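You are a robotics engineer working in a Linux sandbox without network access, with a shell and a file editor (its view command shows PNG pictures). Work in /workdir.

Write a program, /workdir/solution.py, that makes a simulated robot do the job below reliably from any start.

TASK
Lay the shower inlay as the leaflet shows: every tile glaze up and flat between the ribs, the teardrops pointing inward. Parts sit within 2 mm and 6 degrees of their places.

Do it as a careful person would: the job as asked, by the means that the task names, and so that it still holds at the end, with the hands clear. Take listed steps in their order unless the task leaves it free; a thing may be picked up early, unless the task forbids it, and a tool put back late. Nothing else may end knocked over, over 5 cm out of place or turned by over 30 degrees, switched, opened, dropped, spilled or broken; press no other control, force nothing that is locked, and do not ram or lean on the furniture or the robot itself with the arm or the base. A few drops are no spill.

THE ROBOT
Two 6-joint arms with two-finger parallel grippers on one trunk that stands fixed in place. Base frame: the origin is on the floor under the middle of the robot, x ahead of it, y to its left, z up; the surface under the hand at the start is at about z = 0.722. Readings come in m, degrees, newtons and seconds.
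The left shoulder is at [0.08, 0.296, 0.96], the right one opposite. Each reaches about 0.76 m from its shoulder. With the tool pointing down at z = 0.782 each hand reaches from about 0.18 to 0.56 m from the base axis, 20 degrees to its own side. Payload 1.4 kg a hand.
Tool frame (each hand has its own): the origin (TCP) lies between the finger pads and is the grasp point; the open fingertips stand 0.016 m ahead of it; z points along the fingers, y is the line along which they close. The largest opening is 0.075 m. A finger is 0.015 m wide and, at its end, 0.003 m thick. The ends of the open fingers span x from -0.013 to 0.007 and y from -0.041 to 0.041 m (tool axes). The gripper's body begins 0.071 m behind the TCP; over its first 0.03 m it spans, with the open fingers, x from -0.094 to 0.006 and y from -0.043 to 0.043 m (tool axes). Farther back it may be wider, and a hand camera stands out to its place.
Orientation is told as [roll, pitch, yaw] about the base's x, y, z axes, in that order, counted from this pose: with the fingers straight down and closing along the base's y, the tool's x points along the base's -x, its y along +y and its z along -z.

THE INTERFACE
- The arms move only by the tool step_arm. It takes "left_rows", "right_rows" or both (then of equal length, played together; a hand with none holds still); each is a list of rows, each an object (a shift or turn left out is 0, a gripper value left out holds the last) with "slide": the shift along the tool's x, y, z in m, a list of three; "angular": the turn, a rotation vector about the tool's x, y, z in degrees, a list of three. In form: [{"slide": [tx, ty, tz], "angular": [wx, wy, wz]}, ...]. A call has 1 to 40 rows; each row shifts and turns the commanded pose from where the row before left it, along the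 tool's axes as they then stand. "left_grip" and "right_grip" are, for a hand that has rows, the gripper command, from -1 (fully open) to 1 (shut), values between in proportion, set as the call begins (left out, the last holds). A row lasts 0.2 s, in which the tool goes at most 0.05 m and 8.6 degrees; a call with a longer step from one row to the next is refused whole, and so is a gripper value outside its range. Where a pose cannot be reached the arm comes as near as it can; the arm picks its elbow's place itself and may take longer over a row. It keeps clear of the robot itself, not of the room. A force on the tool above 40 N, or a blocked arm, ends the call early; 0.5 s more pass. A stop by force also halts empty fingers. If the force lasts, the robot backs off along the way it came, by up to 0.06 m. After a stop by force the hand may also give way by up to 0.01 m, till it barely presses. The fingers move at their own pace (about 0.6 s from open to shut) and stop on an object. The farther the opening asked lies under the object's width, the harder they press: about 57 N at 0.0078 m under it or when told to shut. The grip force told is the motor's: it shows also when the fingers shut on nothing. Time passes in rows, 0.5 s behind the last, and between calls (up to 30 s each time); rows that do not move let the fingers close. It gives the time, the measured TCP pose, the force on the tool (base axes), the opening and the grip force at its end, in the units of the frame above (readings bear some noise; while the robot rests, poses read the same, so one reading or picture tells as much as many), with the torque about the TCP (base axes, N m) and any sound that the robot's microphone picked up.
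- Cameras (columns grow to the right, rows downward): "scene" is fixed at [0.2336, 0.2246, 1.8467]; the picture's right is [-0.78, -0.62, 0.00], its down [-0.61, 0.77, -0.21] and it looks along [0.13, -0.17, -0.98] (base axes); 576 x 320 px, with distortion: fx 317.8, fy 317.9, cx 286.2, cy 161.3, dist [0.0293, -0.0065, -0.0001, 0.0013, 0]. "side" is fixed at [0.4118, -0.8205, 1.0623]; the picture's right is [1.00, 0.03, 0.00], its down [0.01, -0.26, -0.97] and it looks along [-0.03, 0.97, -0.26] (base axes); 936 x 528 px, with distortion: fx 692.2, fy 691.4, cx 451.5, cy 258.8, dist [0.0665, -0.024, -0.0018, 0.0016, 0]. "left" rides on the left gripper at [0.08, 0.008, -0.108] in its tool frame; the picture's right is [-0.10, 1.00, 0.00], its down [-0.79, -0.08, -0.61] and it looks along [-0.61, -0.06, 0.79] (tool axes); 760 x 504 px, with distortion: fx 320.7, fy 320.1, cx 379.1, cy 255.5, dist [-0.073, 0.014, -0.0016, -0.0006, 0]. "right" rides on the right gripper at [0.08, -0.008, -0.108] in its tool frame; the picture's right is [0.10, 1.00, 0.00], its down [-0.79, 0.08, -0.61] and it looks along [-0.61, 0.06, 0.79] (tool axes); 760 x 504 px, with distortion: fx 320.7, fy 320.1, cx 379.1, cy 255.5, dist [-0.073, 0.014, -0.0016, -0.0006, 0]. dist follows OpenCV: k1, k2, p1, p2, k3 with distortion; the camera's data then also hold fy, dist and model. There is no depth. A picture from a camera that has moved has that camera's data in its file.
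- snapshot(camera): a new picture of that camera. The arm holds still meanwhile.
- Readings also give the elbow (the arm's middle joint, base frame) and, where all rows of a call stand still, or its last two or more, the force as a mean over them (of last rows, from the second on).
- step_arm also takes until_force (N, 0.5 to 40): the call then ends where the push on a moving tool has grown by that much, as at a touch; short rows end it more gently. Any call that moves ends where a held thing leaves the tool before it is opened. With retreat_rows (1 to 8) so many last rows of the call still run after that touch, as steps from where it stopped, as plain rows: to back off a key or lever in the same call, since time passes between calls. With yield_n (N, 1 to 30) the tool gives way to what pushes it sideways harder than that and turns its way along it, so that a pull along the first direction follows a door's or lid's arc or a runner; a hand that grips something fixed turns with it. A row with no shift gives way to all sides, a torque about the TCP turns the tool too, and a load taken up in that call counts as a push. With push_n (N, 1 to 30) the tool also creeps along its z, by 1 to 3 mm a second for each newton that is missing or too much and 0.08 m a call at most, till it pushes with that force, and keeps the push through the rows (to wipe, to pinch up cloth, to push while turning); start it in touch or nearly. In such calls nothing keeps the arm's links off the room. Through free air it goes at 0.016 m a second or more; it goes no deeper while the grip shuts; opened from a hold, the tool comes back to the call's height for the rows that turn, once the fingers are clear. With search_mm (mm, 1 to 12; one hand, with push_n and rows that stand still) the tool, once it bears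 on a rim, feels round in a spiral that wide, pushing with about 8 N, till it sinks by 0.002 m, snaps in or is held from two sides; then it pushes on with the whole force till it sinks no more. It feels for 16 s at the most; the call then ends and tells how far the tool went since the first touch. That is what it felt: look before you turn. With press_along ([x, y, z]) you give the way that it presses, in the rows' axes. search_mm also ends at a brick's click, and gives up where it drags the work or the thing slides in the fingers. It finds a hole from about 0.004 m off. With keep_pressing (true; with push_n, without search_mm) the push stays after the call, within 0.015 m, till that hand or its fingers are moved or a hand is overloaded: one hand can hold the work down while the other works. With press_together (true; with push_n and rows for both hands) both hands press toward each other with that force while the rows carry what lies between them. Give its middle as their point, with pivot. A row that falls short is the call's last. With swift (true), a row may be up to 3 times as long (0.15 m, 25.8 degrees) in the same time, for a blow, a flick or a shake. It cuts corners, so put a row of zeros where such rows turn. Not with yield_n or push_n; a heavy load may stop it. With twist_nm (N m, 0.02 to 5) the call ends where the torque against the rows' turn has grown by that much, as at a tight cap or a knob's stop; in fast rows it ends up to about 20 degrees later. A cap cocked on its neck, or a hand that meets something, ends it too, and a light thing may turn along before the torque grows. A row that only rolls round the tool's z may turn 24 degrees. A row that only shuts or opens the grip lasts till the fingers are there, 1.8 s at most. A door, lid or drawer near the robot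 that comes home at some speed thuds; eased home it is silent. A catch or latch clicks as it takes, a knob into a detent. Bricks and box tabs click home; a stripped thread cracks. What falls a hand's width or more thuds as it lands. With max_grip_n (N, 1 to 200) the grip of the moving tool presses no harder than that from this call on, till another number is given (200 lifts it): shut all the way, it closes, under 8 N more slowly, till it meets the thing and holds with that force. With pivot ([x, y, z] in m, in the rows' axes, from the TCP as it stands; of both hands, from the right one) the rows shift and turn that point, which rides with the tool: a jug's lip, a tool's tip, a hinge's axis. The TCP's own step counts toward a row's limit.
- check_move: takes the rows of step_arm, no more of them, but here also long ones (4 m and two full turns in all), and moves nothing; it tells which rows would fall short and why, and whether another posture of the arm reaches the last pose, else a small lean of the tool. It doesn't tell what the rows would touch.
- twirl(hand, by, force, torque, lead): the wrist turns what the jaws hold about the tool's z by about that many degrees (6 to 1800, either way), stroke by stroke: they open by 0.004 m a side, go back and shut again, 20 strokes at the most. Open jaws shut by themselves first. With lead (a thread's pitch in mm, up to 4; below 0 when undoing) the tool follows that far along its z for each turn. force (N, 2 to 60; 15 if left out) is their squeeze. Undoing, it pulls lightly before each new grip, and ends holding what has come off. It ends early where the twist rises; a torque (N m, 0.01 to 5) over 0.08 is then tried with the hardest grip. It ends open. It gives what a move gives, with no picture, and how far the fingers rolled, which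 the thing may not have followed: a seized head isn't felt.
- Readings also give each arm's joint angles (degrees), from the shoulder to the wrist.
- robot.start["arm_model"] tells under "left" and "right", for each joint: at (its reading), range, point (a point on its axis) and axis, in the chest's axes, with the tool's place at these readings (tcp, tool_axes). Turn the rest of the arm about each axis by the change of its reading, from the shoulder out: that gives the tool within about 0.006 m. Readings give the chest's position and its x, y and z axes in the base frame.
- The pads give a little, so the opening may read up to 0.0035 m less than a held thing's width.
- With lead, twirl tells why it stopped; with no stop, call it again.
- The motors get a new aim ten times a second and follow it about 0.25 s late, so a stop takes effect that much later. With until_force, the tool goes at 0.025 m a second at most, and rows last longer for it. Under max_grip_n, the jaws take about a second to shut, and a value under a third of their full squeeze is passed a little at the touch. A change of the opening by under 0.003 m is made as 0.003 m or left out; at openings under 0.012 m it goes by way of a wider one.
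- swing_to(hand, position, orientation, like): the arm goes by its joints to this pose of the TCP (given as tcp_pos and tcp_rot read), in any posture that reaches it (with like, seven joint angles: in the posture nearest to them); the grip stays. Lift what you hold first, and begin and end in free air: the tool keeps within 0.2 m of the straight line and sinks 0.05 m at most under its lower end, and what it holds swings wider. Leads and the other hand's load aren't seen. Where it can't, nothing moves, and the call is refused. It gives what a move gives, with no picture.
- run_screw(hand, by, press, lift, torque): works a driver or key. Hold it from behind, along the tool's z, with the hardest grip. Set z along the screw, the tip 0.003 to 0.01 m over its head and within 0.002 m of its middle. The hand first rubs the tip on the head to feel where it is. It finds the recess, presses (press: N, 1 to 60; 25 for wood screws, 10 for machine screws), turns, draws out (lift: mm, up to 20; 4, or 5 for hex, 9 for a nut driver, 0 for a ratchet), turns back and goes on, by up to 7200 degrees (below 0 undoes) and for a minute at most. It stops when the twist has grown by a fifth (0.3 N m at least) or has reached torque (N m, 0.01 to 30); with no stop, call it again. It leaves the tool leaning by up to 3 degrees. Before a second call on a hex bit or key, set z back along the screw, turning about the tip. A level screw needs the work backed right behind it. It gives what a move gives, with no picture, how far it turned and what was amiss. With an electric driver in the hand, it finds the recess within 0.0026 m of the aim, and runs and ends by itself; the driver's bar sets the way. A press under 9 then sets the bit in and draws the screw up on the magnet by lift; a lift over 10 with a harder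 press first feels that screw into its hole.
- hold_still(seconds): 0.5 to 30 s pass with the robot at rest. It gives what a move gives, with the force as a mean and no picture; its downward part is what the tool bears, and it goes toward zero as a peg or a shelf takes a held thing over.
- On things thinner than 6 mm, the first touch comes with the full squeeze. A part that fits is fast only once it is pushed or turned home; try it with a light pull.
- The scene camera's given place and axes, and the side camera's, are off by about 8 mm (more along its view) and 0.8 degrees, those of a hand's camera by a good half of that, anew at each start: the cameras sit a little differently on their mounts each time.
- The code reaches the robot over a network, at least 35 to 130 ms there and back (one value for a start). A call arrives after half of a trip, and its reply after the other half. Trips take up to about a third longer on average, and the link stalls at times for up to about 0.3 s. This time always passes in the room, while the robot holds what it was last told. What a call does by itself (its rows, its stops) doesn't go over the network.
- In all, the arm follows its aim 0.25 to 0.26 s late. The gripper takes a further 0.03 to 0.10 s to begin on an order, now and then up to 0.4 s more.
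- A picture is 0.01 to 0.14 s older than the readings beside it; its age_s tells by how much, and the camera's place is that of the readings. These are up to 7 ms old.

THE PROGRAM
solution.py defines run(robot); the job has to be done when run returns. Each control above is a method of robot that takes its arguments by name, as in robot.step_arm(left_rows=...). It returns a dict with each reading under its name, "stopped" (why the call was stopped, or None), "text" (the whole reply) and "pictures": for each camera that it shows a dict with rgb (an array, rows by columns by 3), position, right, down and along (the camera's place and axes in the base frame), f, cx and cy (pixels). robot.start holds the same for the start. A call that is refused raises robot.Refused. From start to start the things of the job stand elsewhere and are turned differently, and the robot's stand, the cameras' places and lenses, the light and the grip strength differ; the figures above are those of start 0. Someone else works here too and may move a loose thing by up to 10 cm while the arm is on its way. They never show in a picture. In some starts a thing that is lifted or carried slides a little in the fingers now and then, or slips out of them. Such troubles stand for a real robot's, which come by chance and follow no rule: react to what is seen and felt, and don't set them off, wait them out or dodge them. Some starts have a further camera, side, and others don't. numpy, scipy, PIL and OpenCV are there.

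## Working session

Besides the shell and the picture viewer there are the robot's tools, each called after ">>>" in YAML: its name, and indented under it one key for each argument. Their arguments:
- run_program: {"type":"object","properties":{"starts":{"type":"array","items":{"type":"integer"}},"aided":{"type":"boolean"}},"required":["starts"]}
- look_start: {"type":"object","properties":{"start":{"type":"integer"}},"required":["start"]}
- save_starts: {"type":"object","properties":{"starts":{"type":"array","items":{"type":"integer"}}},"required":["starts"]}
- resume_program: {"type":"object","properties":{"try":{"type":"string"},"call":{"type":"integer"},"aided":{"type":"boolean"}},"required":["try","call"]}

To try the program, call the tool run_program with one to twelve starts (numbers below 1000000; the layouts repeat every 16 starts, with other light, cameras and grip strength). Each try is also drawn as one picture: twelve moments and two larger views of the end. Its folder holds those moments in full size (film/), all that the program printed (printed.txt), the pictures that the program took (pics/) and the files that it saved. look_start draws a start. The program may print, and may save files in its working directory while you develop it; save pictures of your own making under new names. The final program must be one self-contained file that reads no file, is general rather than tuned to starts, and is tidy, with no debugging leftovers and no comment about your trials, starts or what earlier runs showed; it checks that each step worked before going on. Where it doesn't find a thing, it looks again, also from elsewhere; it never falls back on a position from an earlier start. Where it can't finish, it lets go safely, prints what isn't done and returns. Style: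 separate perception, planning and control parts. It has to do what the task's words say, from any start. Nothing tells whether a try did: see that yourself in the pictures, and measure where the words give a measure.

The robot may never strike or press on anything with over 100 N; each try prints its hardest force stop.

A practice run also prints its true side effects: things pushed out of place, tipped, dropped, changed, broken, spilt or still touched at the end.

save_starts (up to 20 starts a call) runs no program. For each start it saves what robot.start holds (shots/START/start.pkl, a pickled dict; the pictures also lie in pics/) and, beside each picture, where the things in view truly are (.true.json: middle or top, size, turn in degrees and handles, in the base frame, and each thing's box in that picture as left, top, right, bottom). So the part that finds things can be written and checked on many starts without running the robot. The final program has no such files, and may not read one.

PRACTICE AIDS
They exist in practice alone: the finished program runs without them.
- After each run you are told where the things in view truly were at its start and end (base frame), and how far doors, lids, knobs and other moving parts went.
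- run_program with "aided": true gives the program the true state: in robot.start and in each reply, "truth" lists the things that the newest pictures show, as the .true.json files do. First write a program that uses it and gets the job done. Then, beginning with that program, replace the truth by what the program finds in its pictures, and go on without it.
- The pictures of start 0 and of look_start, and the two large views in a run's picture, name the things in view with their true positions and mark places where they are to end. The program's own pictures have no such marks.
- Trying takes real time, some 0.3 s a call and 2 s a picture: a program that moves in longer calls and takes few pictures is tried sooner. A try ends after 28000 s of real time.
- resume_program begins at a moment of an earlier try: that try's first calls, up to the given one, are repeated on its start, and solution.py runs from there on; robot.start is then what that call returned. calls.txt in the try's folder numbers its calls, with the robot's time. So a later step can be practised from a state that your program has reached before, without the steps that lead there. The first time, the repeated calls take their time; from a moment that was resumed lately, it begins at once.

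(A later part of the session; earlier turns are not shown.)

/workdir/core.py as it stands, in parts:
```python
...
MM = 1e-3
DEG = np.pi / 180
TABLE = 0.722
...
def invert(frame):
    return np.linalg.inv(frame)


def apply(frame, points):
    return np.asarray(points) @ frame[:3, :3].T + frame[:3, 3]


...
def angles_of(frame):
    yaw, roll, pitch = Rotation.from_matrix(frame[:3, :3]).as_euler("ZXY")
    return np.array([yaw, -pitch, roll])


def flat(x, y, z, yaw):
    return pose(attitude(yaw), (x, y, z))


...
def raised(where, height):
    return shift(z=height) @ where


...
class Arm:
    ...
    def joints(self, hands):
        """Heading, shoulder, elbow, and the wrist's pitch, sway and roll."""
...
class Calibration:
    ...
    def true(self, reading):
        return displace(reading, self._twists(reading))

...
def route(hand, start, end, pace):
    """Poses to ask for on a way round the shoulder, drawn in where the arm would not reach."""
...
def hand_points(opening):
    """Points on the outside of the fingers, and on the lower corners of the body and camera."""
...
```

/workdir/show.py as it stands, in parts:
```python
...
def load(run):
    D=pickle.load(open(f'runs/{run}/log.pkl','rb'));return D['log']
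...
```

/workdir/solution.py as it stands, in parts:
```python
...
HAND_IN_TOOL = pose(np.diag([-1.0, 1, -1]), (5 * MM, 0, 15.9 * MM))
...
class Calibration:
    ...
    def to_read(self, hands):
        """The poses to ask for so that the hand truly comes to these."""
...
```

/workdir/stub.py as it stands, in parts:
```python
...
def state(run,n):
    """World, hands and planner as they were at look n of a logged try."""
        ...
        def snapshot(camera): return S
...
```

```bash
cd /workdir && grep -n "take white left 4.2" -A40 runs/038_start182/log.txt | cut -c1-230 | head -70
```

```text
294:PLAN take white left 4.21 [674.46 391.98 722.  ] [ 8.57 -0.    0.  ] grasp [-0. 35.  0.] [0. 0. 5.] 67.0 [420.81 -23.95] 2.4s t 524.0
295-  #134 l sure10 s0 d[ 0.03 -0.    0.09 -0.58  0.1   0.1 ] z50.0 e19 loose 11 missing 
296-  #135 l sure10 s1 d[-0.02  0.05  0.01 -0.6   0.24  0.78] z18.1 e21
297-    adjust [  0.12   0.12   0.33  -0.54  -1.57 -13.07] lag [0.7  1.   0.89] F [-0.6 -0.2  1.2]
298-  #136 l sure10 s0 d[ 0.    0.01  0.04 -0.65  0.19  0.42] z4.6 e21
299-  took 53.1 20.8 grip [-2.49  0.   -3.1 ] [  0.   -34.59   0.  ]
300-TROUBLE the tray is not where it was
301-TRAYMOVE [-18.52 -14.52  -0.33] [-7.43 -0.01 -0.15]
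302-  #137 l sure11 s2 d[ 0.1   0.18 -0.   -0.98  1.48 -0.24] z16.1 e73 load 0.95/82 g[-2.12  0.18 -3.19][  0.07 -34.64  -0.06] w53.1
303-    adjust [ -0.     0.     0.16   0.83  -2.82 -10.22] lag [-1.54  2.17 -0.79] F [-0.7  1.8 -0.2]
304-  #138 l sure11 s2 d[ 0.08  0.03 -0.   -0.08  0.93 -0.33] z4.2 e72 load 0.96/81 g[-2.12  0.18 -3.19][  0.07 -34.64  -0.06] w53.1
305-  steer True z -10.9 err [-0.32  1.7  -1.18] [-0.29 -0.42 -0.14]
306-  #139 l sure11 s6 d[ 0.08  0.1  -0.21 -2.16 -0.67 -0.6 ] z38.1 e71 loose 11 missing 
307-PLAN take white left 1.23 [420.67 -23.14 722.  ] [-0.78 -0.    0.  ] grasp [-45.  15.   0.] [-1.3  1.3  5. ] 67.0 white tile at (57, -28) mm in the tray 0.1s t 646.2
308-  #140 l sure11 s9 d[ 0.05  0.08 -0.23 -2.87 -1.84  0.57] z52.2 e45 loose 11 missing 
309-  #141 l sure11 s3 d[ 0.06  0.03 -0.1  -1.27 -0.43  0.33] z18.0 e48
310-    adjust [ -0.02   0.14  -0.1   -0.39  -1.58 -12.97] lag [0.18 2.73 2.41] F [-0.1 -0.4  0.3]
311-  #142 l sure11 s2 d[ 0.05  0.04 -0.   -0.59  0.23 -0.  ] z5.4 e48
312-  took 53.1 26.7 grip [ 1.83  0.   -4.85] [ 44.02 -10.68  10.5 ]
313-  #143 l sure11 s10 d[-0.04  0.07  0.02 -2.51 -0.95 -0.09] z41.4 e27 load 0.76/87 g[ 1.6   0.02 -4.56][ 44.11 -10.42  10.19] w53.1
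314-    adjust [  0.     0.     0.03   0.16  -2.24 -10.41] lag [1.12 2.41 0.8 ] F [-1.6  0.7 -0.1]
315-  #144 l sure11 s6 d[ 0.03  0.    0.18 -0.22  1.17  0.35] z31.2 e27 load 0.69/87 g[ 1.6   0.02 -4.56][ 44.11 -10.42  10.19] w53.1
316-    adjust [-0.   -0.    0.   -0.53 -1.22  0.  ] lag [ 0.96  2.14 -0.2 ] F [ 0.9 -0.3 -0.3]
317-  #145 l sure11 s2 d[-0.02 -0.06  0.08 -0.41  0.34  0.01] z29.8 e28 load 0.74/86 g[ 1.6   0.02 -4.56][ 44.11 -10.42  10.19] w53.1
318-  steer True z 14.0 err [-0.22  0.85 -0.57] [-0.02  0.23 -0.33]
319-    adjust [ 0.   -0.    0.01  0.06 -0.61 -5.87] lag [1.04 2.14 1.47] F [-1.6  0.8  0.3]
320-  #146 l sure11 s2 d[-0.03  0.03 -0.01 -0.51 -0.02  0.23] z25.8 e28 load 0.72/87 g[ 1.6   0.02 -4.56][ 44.11 -10.42  10.19] w53.1
321-    adjust [-0.    0.    0.03 -0.32 -0.18 -2.06] lag [0.65 2.43 1.53] F [-0.8  1.3  1. ]
322-  #147 l sure11 s0 d[-0.02  0.04  0.01 -0.44 -0.29  0.12] z23.9 e29 load 0.72/88 g[ 1.6   0.02 -4.56][ 44.11 -10.42  10.19] w53.1
323-  steer True z 7.3 err [-0.26  0.12  0.23] [-0.03  0.3  -0.36]
324-  #148 l sure11 s11 d[-0.06  0.17 -0.14 -2.41 -0.8  -0.36] z56.3 e23
325-CHECK white tile at (57, -28) mm in the tray 7 filled 148 1 seated  +0.55/1.34 [1.] [0.04]
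326-PLAN take blue left 0.39 [402.24 349.4  722.  ] [-54.28  -0.     0.  ] grasp [45. -5.  0.] [-3.5 -3.5  5. ] 67.0 blue tile at (-57, 86) mm in the tray 0.2s t 671.7
327-  #149 l sure11 s3 d[-0.1   0.01 -0.02 -0.97 -0.99  0.05] z50.7 e76 loose 10 missing 
328-  #150 l sure11 s2 d[-0.13 -0.03 -0.06 -0.62 -0.41  0.28] z18.5 e78
329-    adjust [ -0.06   0.17   0.24  -1.79  -2.19 -13.45] lag [1.66 2.82 1.27] F [ 0.4 -0.4  0.9]
330-  #151 l sure11 s3 d[-0.07  0.    0.23 -0.37  1.04  0.24] z4.4 e79
331-    adjust [-0.07  0.12  0.05  0.31 -1.43  0.41] lag [1.98 3.64 0.58] F [-1.2 -0.8  0. ]
332-  #152 l sure11 s1 d[ 0.02  0.01  0.   -0.08 -0.16  0.05] z4.0 e78
333-  took 53.5 20.9 grip [ 5.21  0.   -3.19] [-44.88   3.71   3.71]
334-  #153 l sure11 s4 d[-0.16 -0.07  0.19 -0.    0.96 -0.45] z41.2 e57 load 0.99/83 g[ 5.44 -0.07 -3.16][-44.93   3.64   3.67] w53.5
```

```bash
cd /workdir && awk '$2>=515 && $2<=650' runs/038_start182/calls.txt | cut -c1-200; ls runs/038_start182/film; cat runs/038_start182/printed.txt | head
```

```text
311 517.7 s step_arm
312 518.0 s snapshot
313 519.2 s step_arm
314 524.0 s step_arm
315 529.4 s step_arm
316 529.4 s snapshot
317 531.4 s step_arm
318 531.4 s snapshot
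319 533.1 s step_arm
320 533.1 s snapshot
321 534.8 s step_arm
322 539.8 s step_arm
323 539.9 s snapshot
324 541.4 s step_arm
325 541.4 s snapshot
326 542.7 s step_arm
327 542.7 s snapshot
328 544.1 s step_arm
329 545.9 s step_arm
330 546.1 s snapshot
331 547.4 s step_arm
332 552.5 s step_arm
333 552.6 s snapshot
334 555.4 s step_arm
335 555.5 s snapshot
336 556.9 s step_arm
337 557.0 s snapshot
338 558.6 s step_arm
339 564.8 s step_arm
340 564.9 s snapshot
341 566.5 s step_arm
342 566.6 s snapshot
343 568.0 s step_arm
344 568.1 s snapshot
345 569.2 s step_arm
346 569.2 s snapshot
347 570.3 s step_arm
348 573.1 s step_arm
349 573.4 s snapshot
350 576.9 s step_arm
351 584.5 s step_arm
352 590.8 s step_arm
353 590.9 s snapshot
354 593.6 s step_arm
355 593.7 s snapshot
356 595.3 s step_arm
357 595.3 s snapshot
358 597.0 s step_arm
359 605.5 s step_arm
360 606.3 s step_arm
361 606.5 s snapshot
362 608.7 s hold_still
363 608.9 s snapshot
364 611.2 s hold_still
365 616.4 s step_arm
366 616.4 s snapshot
367 619.8 s step_arm
368 619.9 s snapshot
369 623.7 s step_arm
370 623.8 s snapshot
371 627.7 s step_arm
372 627.7 s snapshot
373 635.4 s step_arm
374 635.4 s snapshot
375 641.8 s step_arm
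376 641.8 s snapshot
377 643.3 s step_arm
378 643.4 s snapshot
379 644.4 s step_arm
380 646.2 s step_arm
381 646.3 s snapshot
382 647.4 s step_arm
00_0s.png
01_59s.png
02_85s.png
03_127s.png
04_194s.png
05_278s.png
06_348s.png
07_494s.png
08_689s.png
09_894s.png
10_995s.png
11_1146s.png
The inlay is laid.
```

```bash
cd /workdir && sed -n 1,63p src/00_head.py; cat src/50_kinematics.py | sed -n 1,110p
```

```text
"""Lay the shower inlay: two strips, twelve octagons and six dots into a ribbed tray.

Perception fits solid models of the fingers, the tray and the tiles to the edges in the
hand cameras' pictures. Planning picks the arm, the grasp and the way. Control steers the
fingertips by what the camera sees, and the job checks every step in a new picture.

Lengths are in metres and angles in radians. A hand's frame has its origin between the
fingertips, x away from its camera, y along the closing line and z up along the fingers.
"""
import itertools
from collections import Counter
from contextlib import suppress

import cv2
import numpy as np
from scipy.optimize import linear_sum_assignment
from scipy.spatial import ConvexHull
from scipy.spatial.transform import Rotation

MM = 1e-3
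DEG = np.pi / 180

TABLE = 0.722
BOARD = 12.4 * MM
FLOOR = TABLE + BOARD
PITCH = 57 * MM
RIDGE = 4.15 * MM
RIM = 9.45 * MM
INNER = np.array([101.8, 113.2]) * MM
OUTER = np.array([105.8, 117.6]) * MM
CHANNEL = 94.1 * MM

SIZES = {
    "octagon": np.array([54.0, 54.0, 10.0]) * MM,
    "dot": np.array([20.8, 20.8, 10.0]) * MM,
    "strip": np.array([225.0, 14.2, 16.0]) * MM,
}
SHAPES = {"green": "strip", "red": "octagon", "white": "octagon", "blue": "octagon",
          "black": "dot", "yellow": "dot"}
# How far down a tile's side its glaze stands out from the body.
GLAZE_BAND = {"green": 1.7 * MM, "red": 1.55 * MM, "white": 0.2 * MM, "blue": 1.7 * MM,
              "black": 1.9 * MM, "yellow": 0.6 * MM}
SYMMETRY = {"octagon": 8, "dot": 4, "strip": 2}
COLOURS = {
    "wood": (165, 140, 100), "board": (150, 145, 135), "rib": (165, 80, 40),
    "brass": (140, 110, 30), "biscuit": (125, 105, 88), "border": (45, 45, 45),
    "bare": (187, 164, 132), "band": (60, 105, 80),
    "green": (60, 110, 80), "red": (170, 62, 48), "white": (205, 200, 185),
    "blue": (42, 72, 125), "black": (45, 43, 40), "yellow": (205, 160, 45),
}
MATERIALS = list(COLOURS)

# The outline of one finger as the hand's camera sees it, with the pad at y = 0.
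FINGER = np.array([[49.45, 1.76, 45.7], [13.14, -0.34, 5.1], [0.28, 0.19, 0.0],
                   [-1.21, 2.65, 0.7], [-1.37, 7.55, 28.85], [-1.52, 22.82, 65.6],
                   [-3.37, 24.27, 74.1]]) * MM
WIDEST = 75 * MM


class Trouble(Exception):
    """A step did not work; the job looks again and tries anew."""


# ======================================================================================
# Planning: the arm's kinematics and its errors
# ======================================================================================

HAND_IN_TOOL = pose(np.diag([-1.0, 1, -1]), (5 * MM, 0, 15.9 * MM))
BEAM = np.array([0.16, 0.428, 0.855])


class Arm:
    """Closed-form kinematics of one arm, for the hand's poses as the robot reads them."""

    LOW = np.array([-140, -80, 12, -86, -80, -116]) * DEG
    HIGH = np.array([140, 112, 157, 86, 80, 116]) * DEG
    BEND = 13.76 * DEG

    def __init__(self, start, side):
        model = start["arm_model"][side]
        points, axes = np.array(model["point"]), np.array(model["tool_axes"])
        self.base = points[0] * [1, 1, 0] + start["chest position"]
        self.offset = norm((points[1] - points[0])[:2])
        wrist = points[6] + axes[2] * ((points[5] - points[6]) @ axes[2])
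        self.links = norm(np.diff([points[1], points[3], points[4], wrist], axis=0))
        self.wrist = apply(invert(HAND_IN_TOOL), axes @ (wrist - model["tcp"]))

    def _plane(self, hands):
        """The arm's heading, and in its plane the hand's turn, its pitch and the forearm's end."""
        turn, last = hands[..., :3, :3], self.links[2]
        wrist = hands[..., :3, 3] + turn @ self.wrist - self.base
        heading = np.arctan2(wrist[..., 1], wrist[..., 0])
        turn = attitude(-heading) @ turn
        pitch = np.arctan2(-turn[..., 0, 2], -turn[..., 2, 2]) % (2 * np.pi)
        out = norm(wrist[..., :2]) - self.offset - last * np.sin(pitch)
        return heading, turn, pitch, out, wrist[..., 2] - last * np.cos(pitch)

    def stretch(self, hands):
        """By how far a pose lies beyond the straight arm."""
        return np.hypot(*self._plane(hands)[3:]) - self.links[:2].sum()

    def joints(self, hands):
        """Heading, shoulder, elbow, and the wrist's pitch, sway and roll."""
        upper, fore, _ = self.links
        heading, turn, pitch, out, up = self._plane(hands)
        cosine = (out ** 2 + up ** 2 - upper ** 2 - fore ** 2) / (2 * upper * fore)
        elbow = np.arccos(np.clip(cosine, -1, 1))
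        shoulder = np.arctan2(out, up) - np.arctan2(fore * np.sin(elbow), upper + fore * np.cos(elbow))
        level = np.cos(pitch)[..., None] * turn[..., 0, :] - np.sin(pitch)[..., None] * turn[..., 2, :]
        return np.stack([heading, shoulder, elbow, pitch - shoulder - elbow - self.BEND,
                         np.arcsin(np.clip(-turn[..., 1, 2], -1, 1)),
                         np.arctan2(level[..., 1], -level[..., 0])], -1)

    def hands(self, joints):
        heading, shoulder, elbow, pitch, sway, roll = np.moveaxis(joints, -1, 0)
        angles = np.stack([shoulder, shoulder + elbow, shoulder + elbow + pitch + self.BEND], -1)
        out, up = self.offset + np.sin(angles) @ self.links, np.cos(angles) @ self.links
        wrist = self.base + np.stack([out * np.cos(heading), out * np.sin(heading), up], -1)
        turn = attitude(heading, np.pi - angles[..., 2]) @ attitude(0.0, 0.0, sway) @ attitude(roll)
        return pose(turn, wrist - turn @ self.wrist)

    def nearest(self, hands, margin=0.0, bend=0.0):
        """The poses that come of keeping every joint this far from its limits, and the elbow bent."""
        joints = self.joints(hands)
        low, high = self.LOW + margin, self.HIGH - margin
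        low = np.where(np.arange(6) == 2, np.maximum(low, bend), low)
        joints += (np.clip(joints, low, high) - joints)[..., 2:3] * [0, -0.5, 1, -0.5, 0, 0]
        return self.hands(np.clip(joints, low, high))

    def margin(self, hands):
        """How far the tightest joint is from its limit; below zero the pose is out of reach."""
        joints = self.joints(hands)
        return np.minimum(joints - self.LOW, self.HIGH - joints).min(-1)

    def error_basis(self, hands):
        """How each error of the arm twists the hand, and each error's usual size.

        The errors are the base's and the hand's misplacement and, for each joint, an offset,
        a sag under gravity, a wave over its turn and its play. The last twelve are short-lived.
        """
        joints = self.joints(hands)
        heading, shoulder, elbow, pitch = np.moveaxis(joints[..., :4], -1, 0)
        tip, turn = hands[..., :3, 3], hands[..., :3, :3]
        facing = attitude(heading)
        out, side, up = np.moveaxis(facing, -1, 0)

        def along(angle):
            return out * np.sin(angle)[..., None] + up * np.cos(angle)[..., None]

        def hinge(axis, point):
            return np.concatenate([axis, np.cross(axis, tip - point)], -1)

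        def slide(axis):
            return np.concatenate([0 * axis, axis], -1)

        last = shoulder + elbow + pitch + self.BEND
        points = [self.base + 0 * tip, self.base + self.offset * out]
        for length, angle in zip(self.links, (shoulder, shoulder + elbow, last)):
            points.append(points[-1] + length * along(angle))
        points.append(points[-1])
        axes = [up, side, side, side, along(last + np.pi / 2), turn[..., 2]]
        hinges = [hinge(axis, point) for axis, point in zip(axes, points)]
        masses = [(1.3, (points[1] + points[2]) / 2), (1.0, (points[2] + points[3]) / 2),
                  (0.85, (points[3] + points[4]) / 2), (0.7, tip + turn @ [0.035, 0, 0.105])]
        world = [axis + 0 * tip for axis in np.eye(3)]
        columns = [(hinge(axis, self.base), size) for axis, size in zip(world, (0.008, 0.008, 0.03))]
        columns += [(slide(axis), size) for axis, size in zip(world, (0.02, 0.02, 0.004))]
        for axis in np.moveaxis(turn, -1, 0):
            columns += [(hinge(axis, tip), 0.006), (slide(axis), 0.0015)]
        for k, (twist, size) in enumerate(zip(hinges, (0.02, 0.02, 0.02, 0.045, 0.035, 0.035))):
            columns += [(twist, size)] + [(twist * wave(joints[..., k, None]), 0.008)
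                                          for wave in (np.sin, np.cos)]
            if 0 < k < 5:
```

```bash
cd /workdir && cat stub.py | head -60; cat > t_route.py <<'E'
from show import *
import types
L=load('038_start182')
for n in (133,134,136,137):
    e=L[n];print(n,e['side'],e['hand'][:3,3]/MM,angles_of(e['hand'])/DEG,'read',e['reading'][:3,3]/MM,angles_of(e['reading'])/DEG,'tray',e['tray'][:3,3]/MM,angles_of(e['tray'])/DEG)
E
python t_route.py
```

```text
from show import *
def state(run,n):
    """World, hands and planner as they were at look n of a logged try."""
    L=load(run);S=pickle.load(open('shots/%d/start.pkl'%(int(run.split('start')[1])%16),'rb'))
    class R:
        start=S
        def hold_still(seconds): return S
        def snapshot(camera): return S
    H=[Hand(R,s) for s in ('left','right')];W=World()
    for h in H:
        for e in L[:n+1]:
            if e['side']==h.side:
                h.mount=e['mount'];h.calibration.moved(e['reading']);v=type('V',(),{})();v.hand=e['hand']
                f=h.calibration.uncertainty();v.covariance=np.linalg.inv(np.linalg.inv(f)+np.diag(1/spread(.2,.2,.5,.5)**2));h.calibration.learn(v)
    e=L[n];W.tray=Body(TRAY_MODEL,e['tray']);W.loose=[Tile(k,T,fallen=f) for k,T,s,f in e['loose']];W.handled=e['dropped']
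    for s,f in zip(W.slots,e['filled']):
        if f: W.expect(s);s.state='seated'
    h=H[e['side']=='right']
    if e['load']:
        k,T,s,f=e['load'];h.load=Tile(k,T,fallen=f);h.grip=invert(e['hand'])@T
    return L,W,H,h,Planner(W,H)
133 right [445.11 187.02 779.08] [43.6  29.51 -0.15] read [435.67 193.46 800.2 ] [45.29 35.04 -0.57] tray [500.81 156.05 734.4 ] [-1.31  0.    0.  ]
134 left [674.9  393.3  771.97] [ 8.4  34.83  0.03] read [672.06 379.29 765.12] [ 9.63 31.32  2.07] tray [500.81 156.05 734.4 ] [-1.31  0.    0.  ]
136 left [675.69 390.2  726.59] [ 9.02 34.6   0.19] read [672.81 376.4  718.87] [10.23 31.13  2.32] tray [500.81 156.05 734.4 ] [-1.31  0.    0.  ]
137 left [419.58 -21.15 738.08] [-0.25 34.21 -0.14] read [425.3  -33.03 735.78] [ 0.16 32.59  3.21] tray [481.96 141.95 734.4 ] [-8.74 -0.    0.  ]
```

```bash
cd /workdir && cat > t_route.py <<'E'
from stub import *
L,W,H,h,Pl=state('038_start182',136)
tray=L[136]['tray']
def trace(h,way,opening,name):
    print(name)
    pts=hand_points(opening)
    for a,b in zip(way,way[1:]):
        for aim in route(h,a,b,0.025)[::2]:
            T=h.calibration.true(aim);r=invert(tray)@T
            p=apply(T,pts);k=p[:,2].argmin()
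            print('  tray xy',(r[:2,3]/MM).round(),'z',round((T[2,3]-TABLE)/MM,1),'ang',(angles_of(T)/DEG).round(),'joints',(h.arm.joints(aim)/DEG).round())
a=L[136]['hand'];b=L[137]['hand']
up=lambda w:raised(w,max(TABLE+.05-w[2,3],0))
trace(h,[a,up(a),up(b),b],.053,'carry')
h=H[1];a=L[133]['hand']
trace(h,[a,flat(0.33,-.44,.9,-.3)],.067,'park')
E
python t_route.py
```

```text
carry
  tray xy [169. 238.] z 11.7 ang [ 9. 35.  0.] joints [ 6. 79. 21. 36.  4.  2.]
  tray xy [169. 238.] z 42.9 ang [ 9. 35.  0.] joints [ 6. 76. 19. 41.  4.  2.]
  tray xy [169. 237.] z 50.0 ang [ 9. 35.  0.] joints [ 6. 76. 18. 42.  4.  2.]
  tray xy [169. 228.] z 50.0 ang [ 9. 35.  0.] joints [ 5. 75. 20. 41.  5.  3.]
  tray xy [166. 210.] z 50.0 ang [ 9. 35.  0.] joints [ 3. 72. 24. 39.  5.  4.]
  tray xy [161. 185.] z 50.0 ang [ 8. 35.  0.] joints [ 1. 70. 30. 36.  6.  6.]
  tray xy [152. 155.] z 50.0 ang [ 8. 35.  0.] joints [-2. 66. 37. 32.  8.  8.]
  tray xy [138. 119.] z 49.8 ang [ 7. 35.  0.] joints [-6. 62. 45. 29. 10. 11.]
  tray xy [130.  74.] z 50.0 ang [ 6. 34.  0.] joints [-11.  62.  45.  30.  12.  14.]
  tray xy [112.  30.] z 50.0 ang [ 5. 34.  0.] joints [-16.  60.  49.  28.  14.  18.]
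  tray xy [ 88. -13.] z 50.0 ang [ 4. 34.  0.] joints [-21.  57.  54.  27.  16.  22.]
  tray xy [ 61. -53.] z 50.0 ang [ 3. 34. -0.] joints [-26.  55.  58.  26.  18.  25.]
  tray xy [ 32. -88.] z 50.0 ang [ 3. 34. -0.] joints [-31.  53.  62.  26.  20.  29.]
  tray xy [   3. -118.] z 50.0 ang [ 2. 34. -0.] joints [-36.  51.  65.  26.  22.  33.]
  tray xy [ -25. -142.] z 50.0 ang [ 1. 34. -0.] joints [-40.  50.  67.  26.  23.  36.]
  tray xy [ -48. -160.] z 50.0 ang [ 0. 34. -0.] joints [-44.  48.  69.  26.  24.  39.]
  tray xy [ -66. -172.] z 50.0 ang [ 0. 34. -0.] joints [-46.  48.  71.  26.  25.  41.]
  tray xy [ -76. -178.] z 50.0 ang [-0. 34. -0.] joints [-48.  47.  72.  26.  26.  42.]
  tray xy [ -77. -179.] z 44.7 ang [-0. 34. -0.] joints [-48.  48.  72.  26.  26.  42.]
  tray xy [ -77. -179.] z 21.4 ang [-0. 34. -0.] joints [-48.  50.  73.  22.  26.  42.]
park
  tray xy [-56.  29.] z 57.3 ang [44. 29. -0.] joints [54. 67. 28. 36. -5. -7.]
  tray xy [-52.  23.] z 58.3 ang [43. 29. -0.] joints [53. 66. 29. 36. -5. -6.]
  tray xy [-45.  11.] z 60.2 ang [42. 29. -0.] joints [52. 65. 31. 36. -5. -6.]
  tray xy [-35.  -7.] z 62.9 ang [41. 28. -0.] joints [50. 63. 34. 35. -5. -6.]
  tray xy [-24. -31.] z 66.3 ang [39. 27. -0.] joints [47. 61. 38. 35. -4. -5.]
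  tray xy [-13. -59.] z 70.2 ang [37. 26. -0.] joints [44. 58. 43. 34. -4. -4.]
  tray xy [  1. -91.] z 75.3 ang [34. 25. -0.] joints [41. 56. 45. 35. -3. -3.]
  tray xy [  13. -127.] z 81.0 ang [32. 24. -0.] joints [37. 54. 48. 36. -3. -2.]
  tray xy [  23. -167.] z 87.0 ang [29. 22. -0.] joints [33. 51. 51. 37. -2. -1.]
  tray xy [  29. -210.] z 93.5 ang [25. 21. -0.] joints [28. 48. 54. 38. -2. -0.]
  tray xy [  31. -254.] z 100.4 ang [22. 19. -0.] joints [23. 46. 58. 39. -1.  1.]
  tray xy [  29. -300.] z 107.6 ang [18. 17. -0.] joints [18. 43. 61. 41. -1.  2.]
  tray xy [  22. -345.] z 115.2 ang [14. 15. -0.] joints [13. 40. 64. 43. -1.  4.]
  tray xy [  11. -389.] z 122.9 ang [11. 13. -0.] joints [ 8. 37. 66. 45. -1.  5.]
  tray xy [  -4. -430.] z 130.7 ang [ 7. 12. -0.] joints [ 3. 35. 69. 47. -1.  6.]
  tray xy [ -22. -467.] z 138.4 ang [ 3. 10. -0.] joints [-3. 32. 71. 49. -1.  8.]
  tray xy [ -44. -501.] z 145.9 ang [-1.  8. -0.] joints [-8. 30. 73. 51. -1.  9.]
  tray xy [ -67. -529.] z 153.1 ang [-5.  6. -0.] joints [-12.  28.  75.  53.  -1.  10.]
  tray xy [ -89. -552.] z 159.8 ang [-8.  4. -0.] joints [-16.  26.  77.  55.  -1.  11.]
  tray xy [-111. -571.] z 165.8 ang [-11.   3.  -0.] joints [-20.  24.  79.  57.  -1.  12.]
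  tray xy [-130. -584.] z 170.8 ang [-14.   2.  -0.] joints [-23.  22.  80.  58.  -2.  12.]
  tray xy [-144. -593.] z 174.7 ang [-16.   1.  -0.] joints [-26.  21.  81.  60.  -2.  13.]
  tray xy [-154. -598.] z 177.1 ang [-17.   0.  -0.] joints [-27.  20.  82.  60.  -2.  13.]
  tray xy [-157. -600.] z 178.0 ang [-17.  -0.  -0.] joints [-28.  20.  82.  61.  -2.  13.]
```

```bash
cd /workdir && cp solution.py sol_038.py && cat > t_mk.py <<'E'
from stub import *
L,W,H,h,Pl=state('038_start182',136)
a=L[136]['hand'];b=L[137]['hand']
up=lambda w:raised(w,max(TABLE+.05-w[2,3],0))
way=[a,up(a),up(b),b]
aims=[aim for x,y in zip(way,way[1:]) for aim in route(h,x,y,0.025)]
chain=np.array([h.calibration.to_read(a)]+aims)@invert(HAND_IN_TOOL)
rows=[{"slide": s[:3, 3].round(5).tolist(),"angular": Rotation.from_matrix(s[:3, :3]).as_rotvec(degrees=True).round(3).tolist()} for s in invert(chain[:-1]) @ chain[1:]]
open('solution.py','w').write(f'''import numpy as np
ROWS={rows}
AIM={chain[:,:3,3].round(4).tolist()}
def run(robot):
    print(robot.start.get("text","")[:300])
    robot.snapshot(camera="scene")
    print(robot.start["left_tcp_pos"],AIM[0])
    for k in range(0,len(ROWS),4):
        r=robot.step_arm(left_rows=ROWS[k:k+4])
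        print(k+4,r["stopped"],np.round((np.array(r["left_tcp_pos"])-AIM[min(k+4,len(ROWS))])*1e3,1),r["left_force"])
    robot.snapshot(camera="scene")
''')
print(len(rows))
E
python t_mk.py
```

```text
40
```

>>> resume_program:
  try: "038_start182"
  call: 358

```text
start 182: the program ran to its end; ended at 611 s after 12 calls; force stops 0; side effects: wj white6 is still touched; picture: runs/039_start182/film.png
truly, at the start (base frame, m): teardrop tile middle [0.413, -0.135, 0.727], turned 167.0 degrees; white octagon tile middle [0.621, -0.064, 0.727], turned -86.0 degrees; white octagon tile middle [0.501, 0.435, 0.727], turned -98.0 degrees; teardrop tile middle [0.397, 0.332, 0.727], turned -53.0 degrees; white octagon tile middle [0.395, -0.043, 0.727], turned -100.0 degrees; red octagon tile middle [0.569, -0.155, 0.727], turned -100.0 degrees; red octagon tile middle [0.396, 0.417, 0.727], turned -79.0 degrees; white octagon tile middle [0.518, -0.062, 0.727], turned -106.0 degrees; teardrop tile middle [0.581, 0.345, 0.727], turned -172.0 degrees; white octagon tile middle [0.498, 0.307, 0.727], turned -94.0 degrees; white octagon tile middle [0.669, 0.38, 0.727], turned -80.0 degrees; teardrop tile middle [0.491, -0.165, 0.727], turned -96.0 degrees; black dot tile middle [0.512, -0.226, 0.727], turned -79.0 degrees; yellow dot tile middle [0.416, 0.481, 0.727], turned -89.0 degrees; black dot tile middle [0.371, -0.232, 0.727], turned -120.0 degrees; black dot tile middle [0.585, 0.531, 0.727], turned -81.0 degrees
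truly, at the end (base frame, m): teardrop tile middle [0.413, -0.135, 0.727], turned 167.0 degrees; white octagon tile middle [0.443, 0.169, 0.739], turned -89.0 degrees; white octagon tile middle [0.557, 0.168, 0.739], turned -90.0 degrees; teardrop tile middle [0.397, 0.332, 0.727], turned -53.0 degrees; white octagon tile middle [0.5, 0.055, 0.739], turned -90.0 degrees; red octagon tile middle [0.5, 0.111, 0.739], turned -92.0 degrees; red octagon tile middle [0.5, 0.169, 0.739], turned -91.0 degrees; white octagon tile middle [0.443, 0.112, 0.739], turned -90.0 degrees; teardrop tile middle [0.581, 0.345, 0.727], turned -172.0 degrees; white octagon tile middle [0.5, 0.225, 0.739], turned -90.0 degrees; white octagon tile middle [0.426, -0.039, 0.739], turned -90.0 degrees; teardrop tile middle [0.491, -0.165, 0.727], turned -96.0 degrees; black dot tile middle [0.512, -0.226, 0.727], turned -79.0 degrees; yellow dot tile middle [0.416, 0.481, 0.727], turned -89.0 degrees; black dot tile middle [0.371, -0.232, 0.727], turned -120.0 degrees; black dot tile middle [0.585, 0.531, 0.727], turned -81.0 degrees
t: 597.0
left_tcp_pos: [0.6699, 0.3752, 0.7344]
left_tcp_rot: [2.7, -31.1, 9.1]
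left_force: [-0.1, 0.5, 1.4]
left_mean force: [-1.36, -0.02, 1.03]
left_torque: [0.04, 0.01, 0.0]
left_gripper_width: 0.0531
left_finger_force: 21.1
left_joint angles: [-6.1, 80.0, 0.0, 33.6, 35.5, 94.2, 2.6]
left_elbow:
[0.6699, 0.3752, 0.7344] [0.669, 0.3751, 0.735]
4 None [-1.3 -0.9 -6.4] [1.5, 1.3, -0.5]
8 None [-0.4 -0.5 -3.9] [0.1, 0.6, -1.5]
12 None [ 0.2  1.1 -4. ] [1.7, 0.0, -1.0]
16 None [ 0.4  0.4 -5.1] [3.2, -0.2, -0.2]
20 None [ 0.1 -0.2 -3.8] [3.3, -1.0, -0.6]
24 None [ 2.1 -0.8 -2.1] [2.3, -1.6, -1.1]
28 None [ 2.1 -0.8 -3.4] [2.4, -1.6, -0.4]
32 None [ 1.9 -0.3 -3.8] [-2.1, 1.5, -1.0]
36 None [ 2.7 -0.8 -4.2] [0.8, -1.5, -1.2]
40 None [ 2.5 -0.5 -0.8] [0.7, -0.5, 0.5]
```

```bash
cd /workdir && sed -i 's/range(0,len(ROWS),4)/range(0,len(ROWS),40)/; s/ROWS\[k:k+4\]/ROWS[k:k+40]/; s/min(k+4,/min(k+40,/; s/print(robot.start.get.*/pass/' solution.py && tail -9 solution.py | cut -c1-200
```

```text
AIM=[[0.669, 0.3751, 0.735], [0.6691, 0.3751, 0.7422], [0.6691, 0.375, 0.7581], [0.6692, 0.375, 0.7739], [0.6693, 0.375, 0.7811], [0.6691, 0.3739, 0.7811], [0.6688, 0.3707, 0.781], [0.6682, 0.3654, 0.
def run(robot):
    pass
    robot.snapshot(camera="scene")
    print(robot.start["left_tcp_pos"],AIM[0])
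    for k in range(0,len(ROWS),40):
        r=robot.step_arm(left_rows=ROWS[k:k+40])
        print(k+4,r["stopped"],np.round((np.array(r["left_tcp_pos"])-AIM[min(k+40,len(ROWS))])*1e3,1),r["left_force"])
    robot.snapshot(camera="scene")
```

>>> resume_program:
  try: "038_start182"
  call: 358

```text
start 182: the program ran to its end; ended at 606 s after 3 calls; force stops 0; side effects: wj white6 is still touched; picture: runs/040_start182/film.png
truly, at the start (base frame, m): teardrop tile middle [0.413, -0.135, 0.727], turned 167.0 degrees; white octagon tile middle [0.621, -0.064, 0.727], turned -86.0 degrees; white octagon tile middle [0.501, 0.435, 0.727], turned -98.0 degrees; teardrop tile middle [0.397, 0.332, 0.727], turned -53.0 degrees; white octagon tile middle [0.395, -0.043, 0.727], turned -100.0 degrees; red octagon tile middle [0.569, -0.155, 0.727], turned -100.0 degrees; red octagon tile middle [0.396, 0.417, 0.727], turned -79.0 degrees; white octagon tile middle [0.518, -0.062, 0.727], turned -106.0 degrees; teardrop tile middle [0.581, 0.345, 0.727], turned -172.0 degrees; white octagon tile middle [0.498, 0.307, 0.727], turned -94.0 degrees; white octagon tile middle [0.669, 0.38, 0.727], turned -80.0 degrees; teardrop tile middle [0.491, -0.165, 0.727], turned -96.0 degrees; black dot tile middle [0.512, -0.226, 0.727], turned -79.0 degrees; yellow dot tile middle [0.416, 0.481, 0.727], turned -89.0 degrees; black dot tile middle [0.371, -0.232, 0.727], turned -120.0 degrees; black dot tile middle [0.585, 0.531, 0.727], turned -81.0 degrees
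truly, at the end (base frame, m): teardrop tile middle [0.413, -0.135, 0.727], turned 167.0 degrees; white octagon tile middle [0.443, 0.169, 0.739], turned -89.0 degrees; white octagon tile middle [0.557, 0.168, 0.739], turned -90.0 degrees; teardrop tile middle [0.397, 0.332, 0.727], turned -53.0 degrees; white octagon tile middle [0.5, 0.055, 0.739], turned -90.0 degrees; red octagon tile middle [0.5, 0.111, 0.739], turned -92.0 degrees; red octagon tile middle [0.5, 0.169, 0.739], turned -91.0 degrees; white octagon tile middle [0.443, 0.112, 0.739], turned -90.0 degrees; teardrop tile middle [0.581, 0.345, 0.727], turned -172.0 degrees; white octagon tile middle [0.5, 0.225, 0.739], turned -90.0 degrees; white octagon tile middle [0.426, -0.04, 0.738], turned -89.0 degrees; teardrop tile middle [0.491, -0.165, 0.727], turned -96.0 degrees; black dot tile middle [0.512, -0.226, 0.727], turned -79.0 degrees; yellow dot tile middle [0.416, 0.481, 0.727], turned -89.0 degrees; black dot tile middle [0.371, -0.232, 0.727], turned -120.0 degrees; black dot tile middle [0.585, 0.531, 0.727], turned -81.0 degrees
[0.6699, 0.3752, 0.7344] [0.669, 0.3751, 0.735]
4 None [ 2.7 -0.8 -1.5] [-1.3, 2.5, 1.3]
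```

```bash
cd /workdir && ls runs/038_start182/pics | grep png | sed -n 140,158p | tr '\n' ' '; python - <<'E'
import cv2,glob,numpy as np,os
calls=[l.split() for l in open('/workdir/runs/038_start182/calls.txt')]
snaps=[int(c[0]) for c in calls if c[3]=='snapshot']
fs=sorted(glob.glob('/workdir/runs/038_start182/pics/*.png'))
print(len(snaps),len(fs),fs[:5])
off=len(fs)-len(snaps)
ims=[]
for c,f in zip(snaps,fs[off:]):
    if 357<=c<=376:
        im=cv2.resize(cv2.imread(f),None,fx=.6,fy=.6,interpolation=cv2.INTER_AREA);cv2.putText(im,f'{c} {os.path.basename(f)}',(4,18),0,.6,(0,255,255),2);ims.append(im)
while len(ims)%3: ims.append(ims[0]*0)
cv2.imwrite('/workdir/tmp/v.png',np.vstack([np.hstack(ims[i:i+3]) for i in range(0,len(ims),3)]))
E
```

```text
375_right.png 377_right.png 380_right.png 382_right.png 384_right.png 386_right.png 389_right.png 394_left.png 396_left.png 398_left.png 402_left.png 404_left.png 408_left.png 410_left.png 412_left.png 414_left.png 416_left.png 418_left.png 420_left.png 276 280 ['/workdir/runs/038_start182/pics/000_left.png', '/workdir/runs/038_start182/pics/000_right.png', '/workdir/runs/038_start182/pics/000_scene.png', '/workdir/runs/038_start182/pics/000_side.png', '/workdir/runs/038_start182/pics/002_left.png']
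```

View /workdir/tmp/v.png

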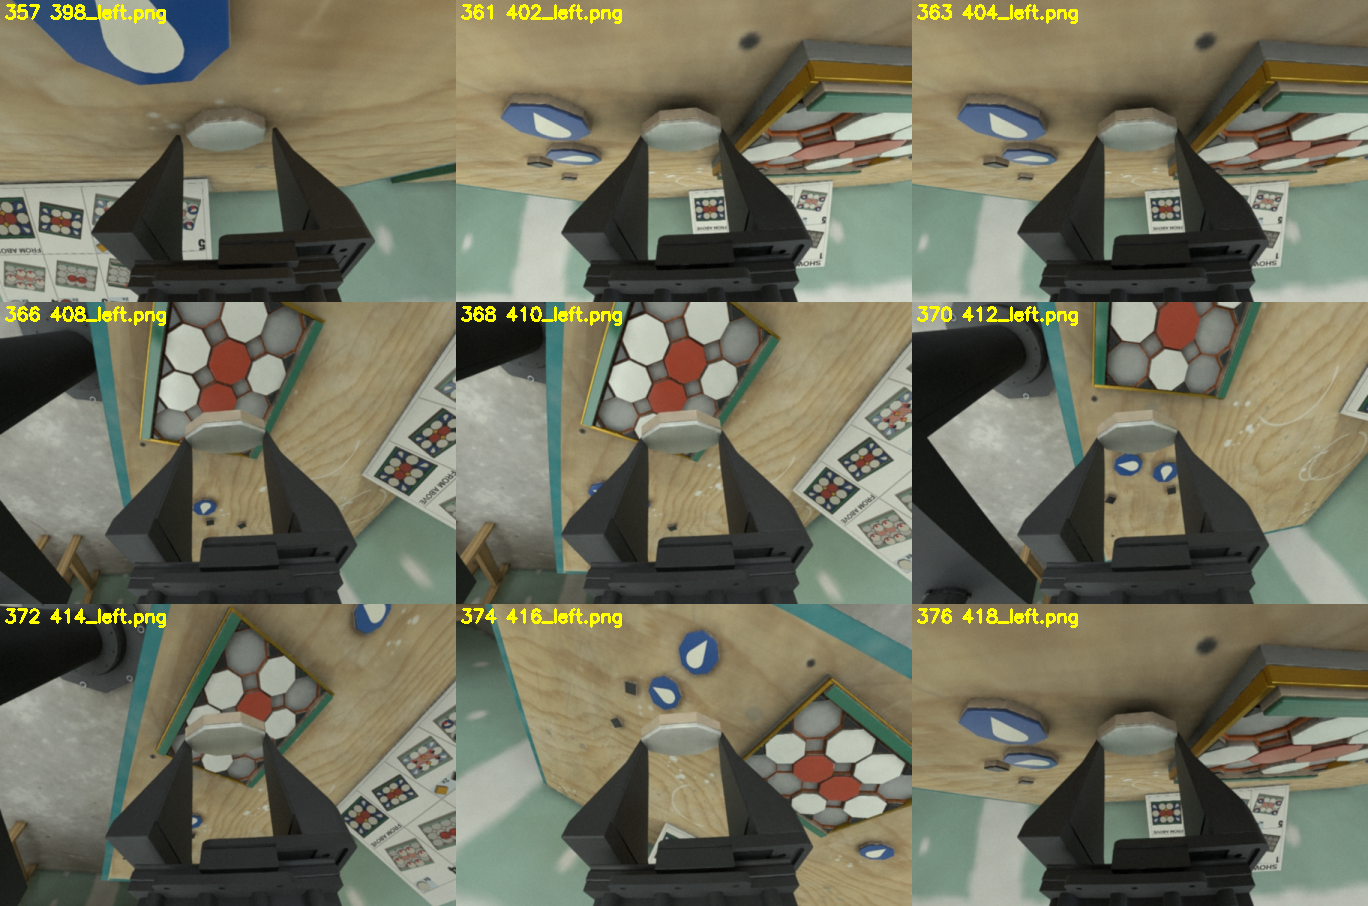

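```bash
cd /workdir && cat > solution.py <<'E'
def run(robot):
    print(robot.start["text"][:900])
    robot.snapshot(camera="left")
E
```

```text
(no output)
```

>>> resume_program:
  try: "038_start182"
  call: 359

```text
start 182: the program ran to its end; ended at 606 s after 1 calls; force stops 0; side effects: wj white6 is still touched; picture: runs/041_start182/film.png
truly, at the start (base frame, m): teardrop tile middle [0.413, -0.135, 0.727], turned 167.0 degrees; white octagon tile middle [0.621, -0.064, 0.727], turned -86.0 degrees; white octagon tile middle [0.501, 0.435, 0.727], turned -98.0 degrees; teardrop tile middle [0.397, 0.332, 0.727], turned -53.0 degrees; white octagon tile middle [0.395, -0.043, 0.727], turned -100.0 degrees; red octagon tile middle [0.569, -0.155, 0.727], turned -100.0 degrees; red octagon tile middle [0.396, 0.417, 0.727], turned -79.0 degrees; white octagon tile middle [0.518, -0.062, 0.727], turned -106.0 degrees; teardrop tile middle [0.581, 0.345, 0.727], turned -172.0 degrees; white octagon tile middle [0.498, 0.307, 0.727], turned -94.0 degrees; white octagon tile middle [0.669, 0.38, 0.727], turned -80.0 degrees; teardrop tile middle [0.491, -0.165, 0.727], turned -96.0 degrees; black dot tile middle [0.512, -0.226, 0.727], turned -79.0 degrees; yellow dot tile middle [0.416, 0.481, 0.727], turned -89.0 degrees; black dot tile middle [0.371, -0.232, 0.727], turned -120.0 degrees; black dot tile middle [0.585, 0.531, 0.727], turned -81.0 degrees
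truly, at the end (base frame, m): teardrop tile middle [0.413, -0.135, 0.727], turned 167.0 degrees; white octagon tile middle [0.431, 0.161, 0.739], turned -97.0 degrees; white octagon tile middle [0.544, 0.146, 0.739], turned -97.0 degrees; teardrop tile middle [0.397, 0.332, 0.727], turned -53.0 degrees; white octagon tile middle [0.472, 0.041, 0.739], turned -98.0 degrees; red octagon tile middle [0.48, 0.097, 0.739], turned -99.0 degrees; red octagon tile middle [0.487, 0.154, 0.739], turned -99.0 degrees; white octagon tile middle [0.423, 0.105, 0.739], turned -98.0 degrees; teardrop tile middle [0.581, 0.345, 0.727], turned -172.0 degrees; white octagon tile middle [0.494, 0.21, 0.739], turned -98.0 degrees; white octagon tile middle [0.424, -0.039, 0.739], turned -89.0 degrees; teardrop tile middle [0.491, -0.165, 0.727], turned -96.0 degrees; black dot tile middle [0.512, -0.226, 0.727], turned -79.0 degrees; yellow dot tile middle [0.416, 0.481, 0.727], turned -89.0 degrees; black dot tile middle [0.371, -0.232, 0.727], turned -120.0 degrees; black dot tile middle [0.585, 0.531, 0.727], turned -81.0 degrees
t: 605.5
left_tcp_pos: [0.4219, -0.0333, 0.7516]
left_tcp_rot: [3.9, -32.5, -1.8]
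left_force: [0.0, 1.3, -0.8]
left_torque: [-0.01, 0.04, 0.0]
left_gripper_width: 0.0531
left_finger_force: 20.9
left_joint angles: [47.9, 51.3, 0.0, 86.3, 21.4, 115.7, 42.4]
left_elbow: [0.212, 0.1319, 1.125]
right_tcp_pos: [0.346, -0.4688, 0.9153]
right_tcp_rot: [-3.0, -3.2, -14.4]
right_force: [0.4, 0.1, -0.5]
right_torque: [0.0, 0.0, -0.01]
right_gripper_width: 0.0591
right_finger_force: 0.1
right_joint angles: [-27.7, 20.2, 0.0, 95.1, 60.9, 92.2, -13.2]
right_elbow: [0.159, -0.3519, 1.2078]
left joints allow a turn about the tool's z of: [160.0, -70.0]
chest position: [-0.0001, -0.0, 0.9601]
chest axes: [[1.0, 0.0, 0.0], [0.0, 1.0, 0.0], [0.0, 0.0, 1.0]]
```

```bash
cd /workdir && sed -i 's/up=lambda w:raised(w,max(TABLE+.05-w\[2,3\],0))/up=lambda w:raised(w,max(TABLE+float(sys.argv[1])-w[2,3],0))/; s/range(0,len(ROWS),4)/range(0,len(ROWS),40)/; s/ROWS\[k:k+4\]/ROWS[k:k+40]/; s/min(k+4,/min(k+40,/; s/print(robot.start.get.*/pass/' t_mk.py && python t_mk.py 0.044
```

```text
39
```

>>> resume_program:
  try: "038_start182"
  call: 358

```text
start 182: the program ran to its end; ended at 605 s after 3 calls; force stops 0; side effects: wj white6 is still touched; picture: runs/042_start182/film.png
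truly, at the start (base frame, m): teardrop tile middle [0.413, -0.135, 0.727], turned 167.0 degrees; white octagon tile middle [0.621, -0.064, 0.727], turned -86.0 degrees; white octagon tile middle [0.501, 0.435, 0.727], turned -98.0 degrees; teardrop tile middle [0.397, 0.332, 0.727], turned -53.0 degrees; white octagon tile middle [0.395, -0.043, 0.727], turned -100.0 degrees; red octagon tile middle [0.569, -0.155, 0.727], turned -100.0 degrees; red octagon tile middle [0.396, 0.417, 0.727], turned -79.0 degrees; white octagon tile middle [0.518, -0.062, 0.727], turned -106.0 degrees; teardrop tile middle [0.581, 0.345, 0.727], turned -172.0 degrees; white octagon tile middle [0.498, 0.307, 0.727], turned -94.0 degrees; white octagon tile middle [0.669, 0.38, 0.727], turned -80.0 degrees; teardrop tile middle [0.491, -0.165, 0.727], turned -96.0 degrees; black dot tile middle [0.512, -0.226, 0.727], turned -79.0 degrees; yellow dot tile middle [0.416, 0.481, 0.727], turned -89.0 degrees; black dot tile middle [0.371, -0.232, 0.727], turned -120.0 degrees; black dot tile middle [0.585, 0.531, 0.727], turned -81.0 degrees
truly, at the end (base frame, m): teardrop tile middle [0.413, -0.135, 0.727], turned 167.0 degrees; white octagon tile middle [0.443, 0.169, 0.739], turned -89.0 degrees; white octagon tile middle [0.557, 0.168, 0.739], turned -90.0 degrees; teardrop tile middle [0.397, 0.332, 0.727], turned -53.0 degrees; white octagon tile middle [0.5, 0.055, 0.739], turned -90.0 degrees; red octagon tile middle [0.5, 0.111, 0.739], turned -92.0 degrees; red octagon tile middle [0.5, 0.169, 0.739], turned -91.0 degrees; white octagon tile middle [0.443, 0.112, 0.739], turned -90.0 degrees; teardrop tile middle [0.581, 0.345, 0.727], turned -172.0 degrees; white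 octagon tile middle [0.5, 0.225, 0.739], turned -90.0 degrees; white octagon tile middle [0.426, -0.039, 0.738], turned -89.0 degrees; teardrop tile middle [0.491, -0.165, 0.727], turned -96.0 degrees; black dot tile middle [0.512, -0.226, 0.727], turned -79.0 degrees; yellow dot tile middle [0.416, 0.481, 0.727], turned -89.0 degrees; black dot tile middle [0.371, -0.232, 0.727], turned -120.0 degrees; black dot tile middle [0.585, 0.531, 0.727], turned -81.0 degrees
[0.6699, 0.3752, 0.7344] [0.669, 0.3751, 0.735]
4 None [ 2.5 -0.9 -1.7] [0.0, 0.9, 1.2]
```

```bash
cd /workdir && python t_mk.py 0.034 && sed -i '/snapshot/d' solution.py
```

```text
38
```

>>> resume_program:
  try: "038_start182"
  call: 358

```text
start 182: the program ran to its end; ended at 605 s after 1 calls; force stops 0; side effects: wj white6 is still touched; picture: runs/043_start182/film.png
truly, at the start (base frame, m): teardrop tile middle [0.413, -0.135, 0.727], turned 167.0 degrees; white octagon tile middle [0.621, -0.064, 0.727], turned -86.0 degrees; white octagon tile middle [0.501, 0.435, 0.727], turned -98.0 degrees; teardrop tile middle [0.397, 0.332, 0.727], turned -53.0 degrees; white octagon tile middle [0.395, -0.043, 0.727], turned -100.0 degrees; red octagon tile middle [0.569, -0.155, 0.727], turned -100.0 degrees; red octagon tile middle [0.396, 0.417, 0.727], turned -79.0 degrees; white octagon tile middle [0.518, -0.062, 0.727], turned -106.0 degrees; teardrop tile middle [0.581, 0.345, 0.727], turned -172.0 degrees; white octagon tile middle [0.498, 0.307, 0.727], turned -94.0 degrees; white octagon tile middle [0.669, 0.38, 0.727], turned -80.0 degrees; teardrop tile middle [0.491, -0.165, 0.727], turned -96.0 degrees; black dot tile middle [0.512, -0.226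, 0.727], turned -79.0 degrees; yellow dot tile middle [0.416, 0.481, 0.727], turned -89.0 degrees; black dot tile middle [0.371, -0.232, 0.727], turned -120.0 degrees; black dot tile middle [0.585, 0.531, 0.727], turned -81.0 degrees
truly, at the end (base frame, m): teardrop tile middle [0.413, -0.135, 0.727], turned 167.0 degrees; white octagon tile middle [0.443, 0.169, 0.739], turned -89.0 degrees; white octagon tile middle [0.557, 0.168, 0.739], turned -90.0 degrees; teardrop tile middle [0.397, 0.332, 0.727], turned -53.0 degrees; white octagon tile middle [0.5, 0.055, 0.739], turned -90.0 degrees; red octagon tile middle [0.5, 0.111, 0.739], turned -92.0 degrees; red octagon tile middle [0.5, 0.169, 0.739], turned -91.0 degrees; white octagon tile middle [0.443, 0.112, 0.739], turned -90.0 degrees; teardrop tile middle [0.581, 0.345, 0.727], turned -172.0 degrees; white octagon tile middle [0.5, 0.225, 0.739], turned -90.0 degrees; white octagon tile middle [0.426, -0.039, 0.738], turned -90.0 degrees; teardrop tile middle [0.491, -0.165, 0.727], turned -96.0 degrees; black dot tile middle [0.512, -0.226, 0.727], turned -79.0 degrees; yellow dot tile middle [0.416, 0.481, 0.727], turned -89.0 degrees; black dot tile middle [0.371, -0.232, 0.727], turned -120.0 degrees; black dot tile middle [0.585, 0.531, 0.727], turned -81.0 degrees
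[0.6699, 0.3752, 0.7344] [0.669, 0.3751, 0.735]
4 None [ 2.2 -0.5 -1.3] [-0.2, 1.3, 0.7]
```

```bash
cd /workdir && ls runs/041_start182 runs/041_start182/film runs/043_start182/film | tr '\n' ' '; grep -o "AIM=.*" solution.py | python -c "
import sys,numpy as np
A=np.array(eval(sys.stdin.read()[4:]));print((A*1e3).round()[::3].tolist())"
```

```text
runs/041_start182: calls.txt film film.png pics printed.txt solution.py  runs/041_start182/film: 00_595s.png 01_595s.png 02_595s.png 03_595s.png 04_595s.png 05_595s.png 06_606s.png 07_606s.png 08_606s.png 09_606s.png 10_606s.png 11_606s.png  runs/043_start182/film: 00_595s.png 01_595s.png 02_595s.png 03_595s.png 04_595s.png 05_595s.png 06_605s.png 07_605s.png 08_605s.png 09_605s.png 10_605s.png 11_605s.png [[669.0, 375.0, 735.0], [669.0, 375.0, 765.0], [668.0, 365.0, 765.0], [663.0, 336.0, 765.0], [649.0, 293.0, 765.0], [634.0, 234.0, 765.0], [609.0, 169.0, 765.0], [572.0, 108.0, 766.0], [529.0, 55.0, 767.0], [486.0, 13.0, 768.0], [449.0, -15.0, 769.0], [426.0, -30.0, 769.0], [421.0, -33.0, 765.0]]
```

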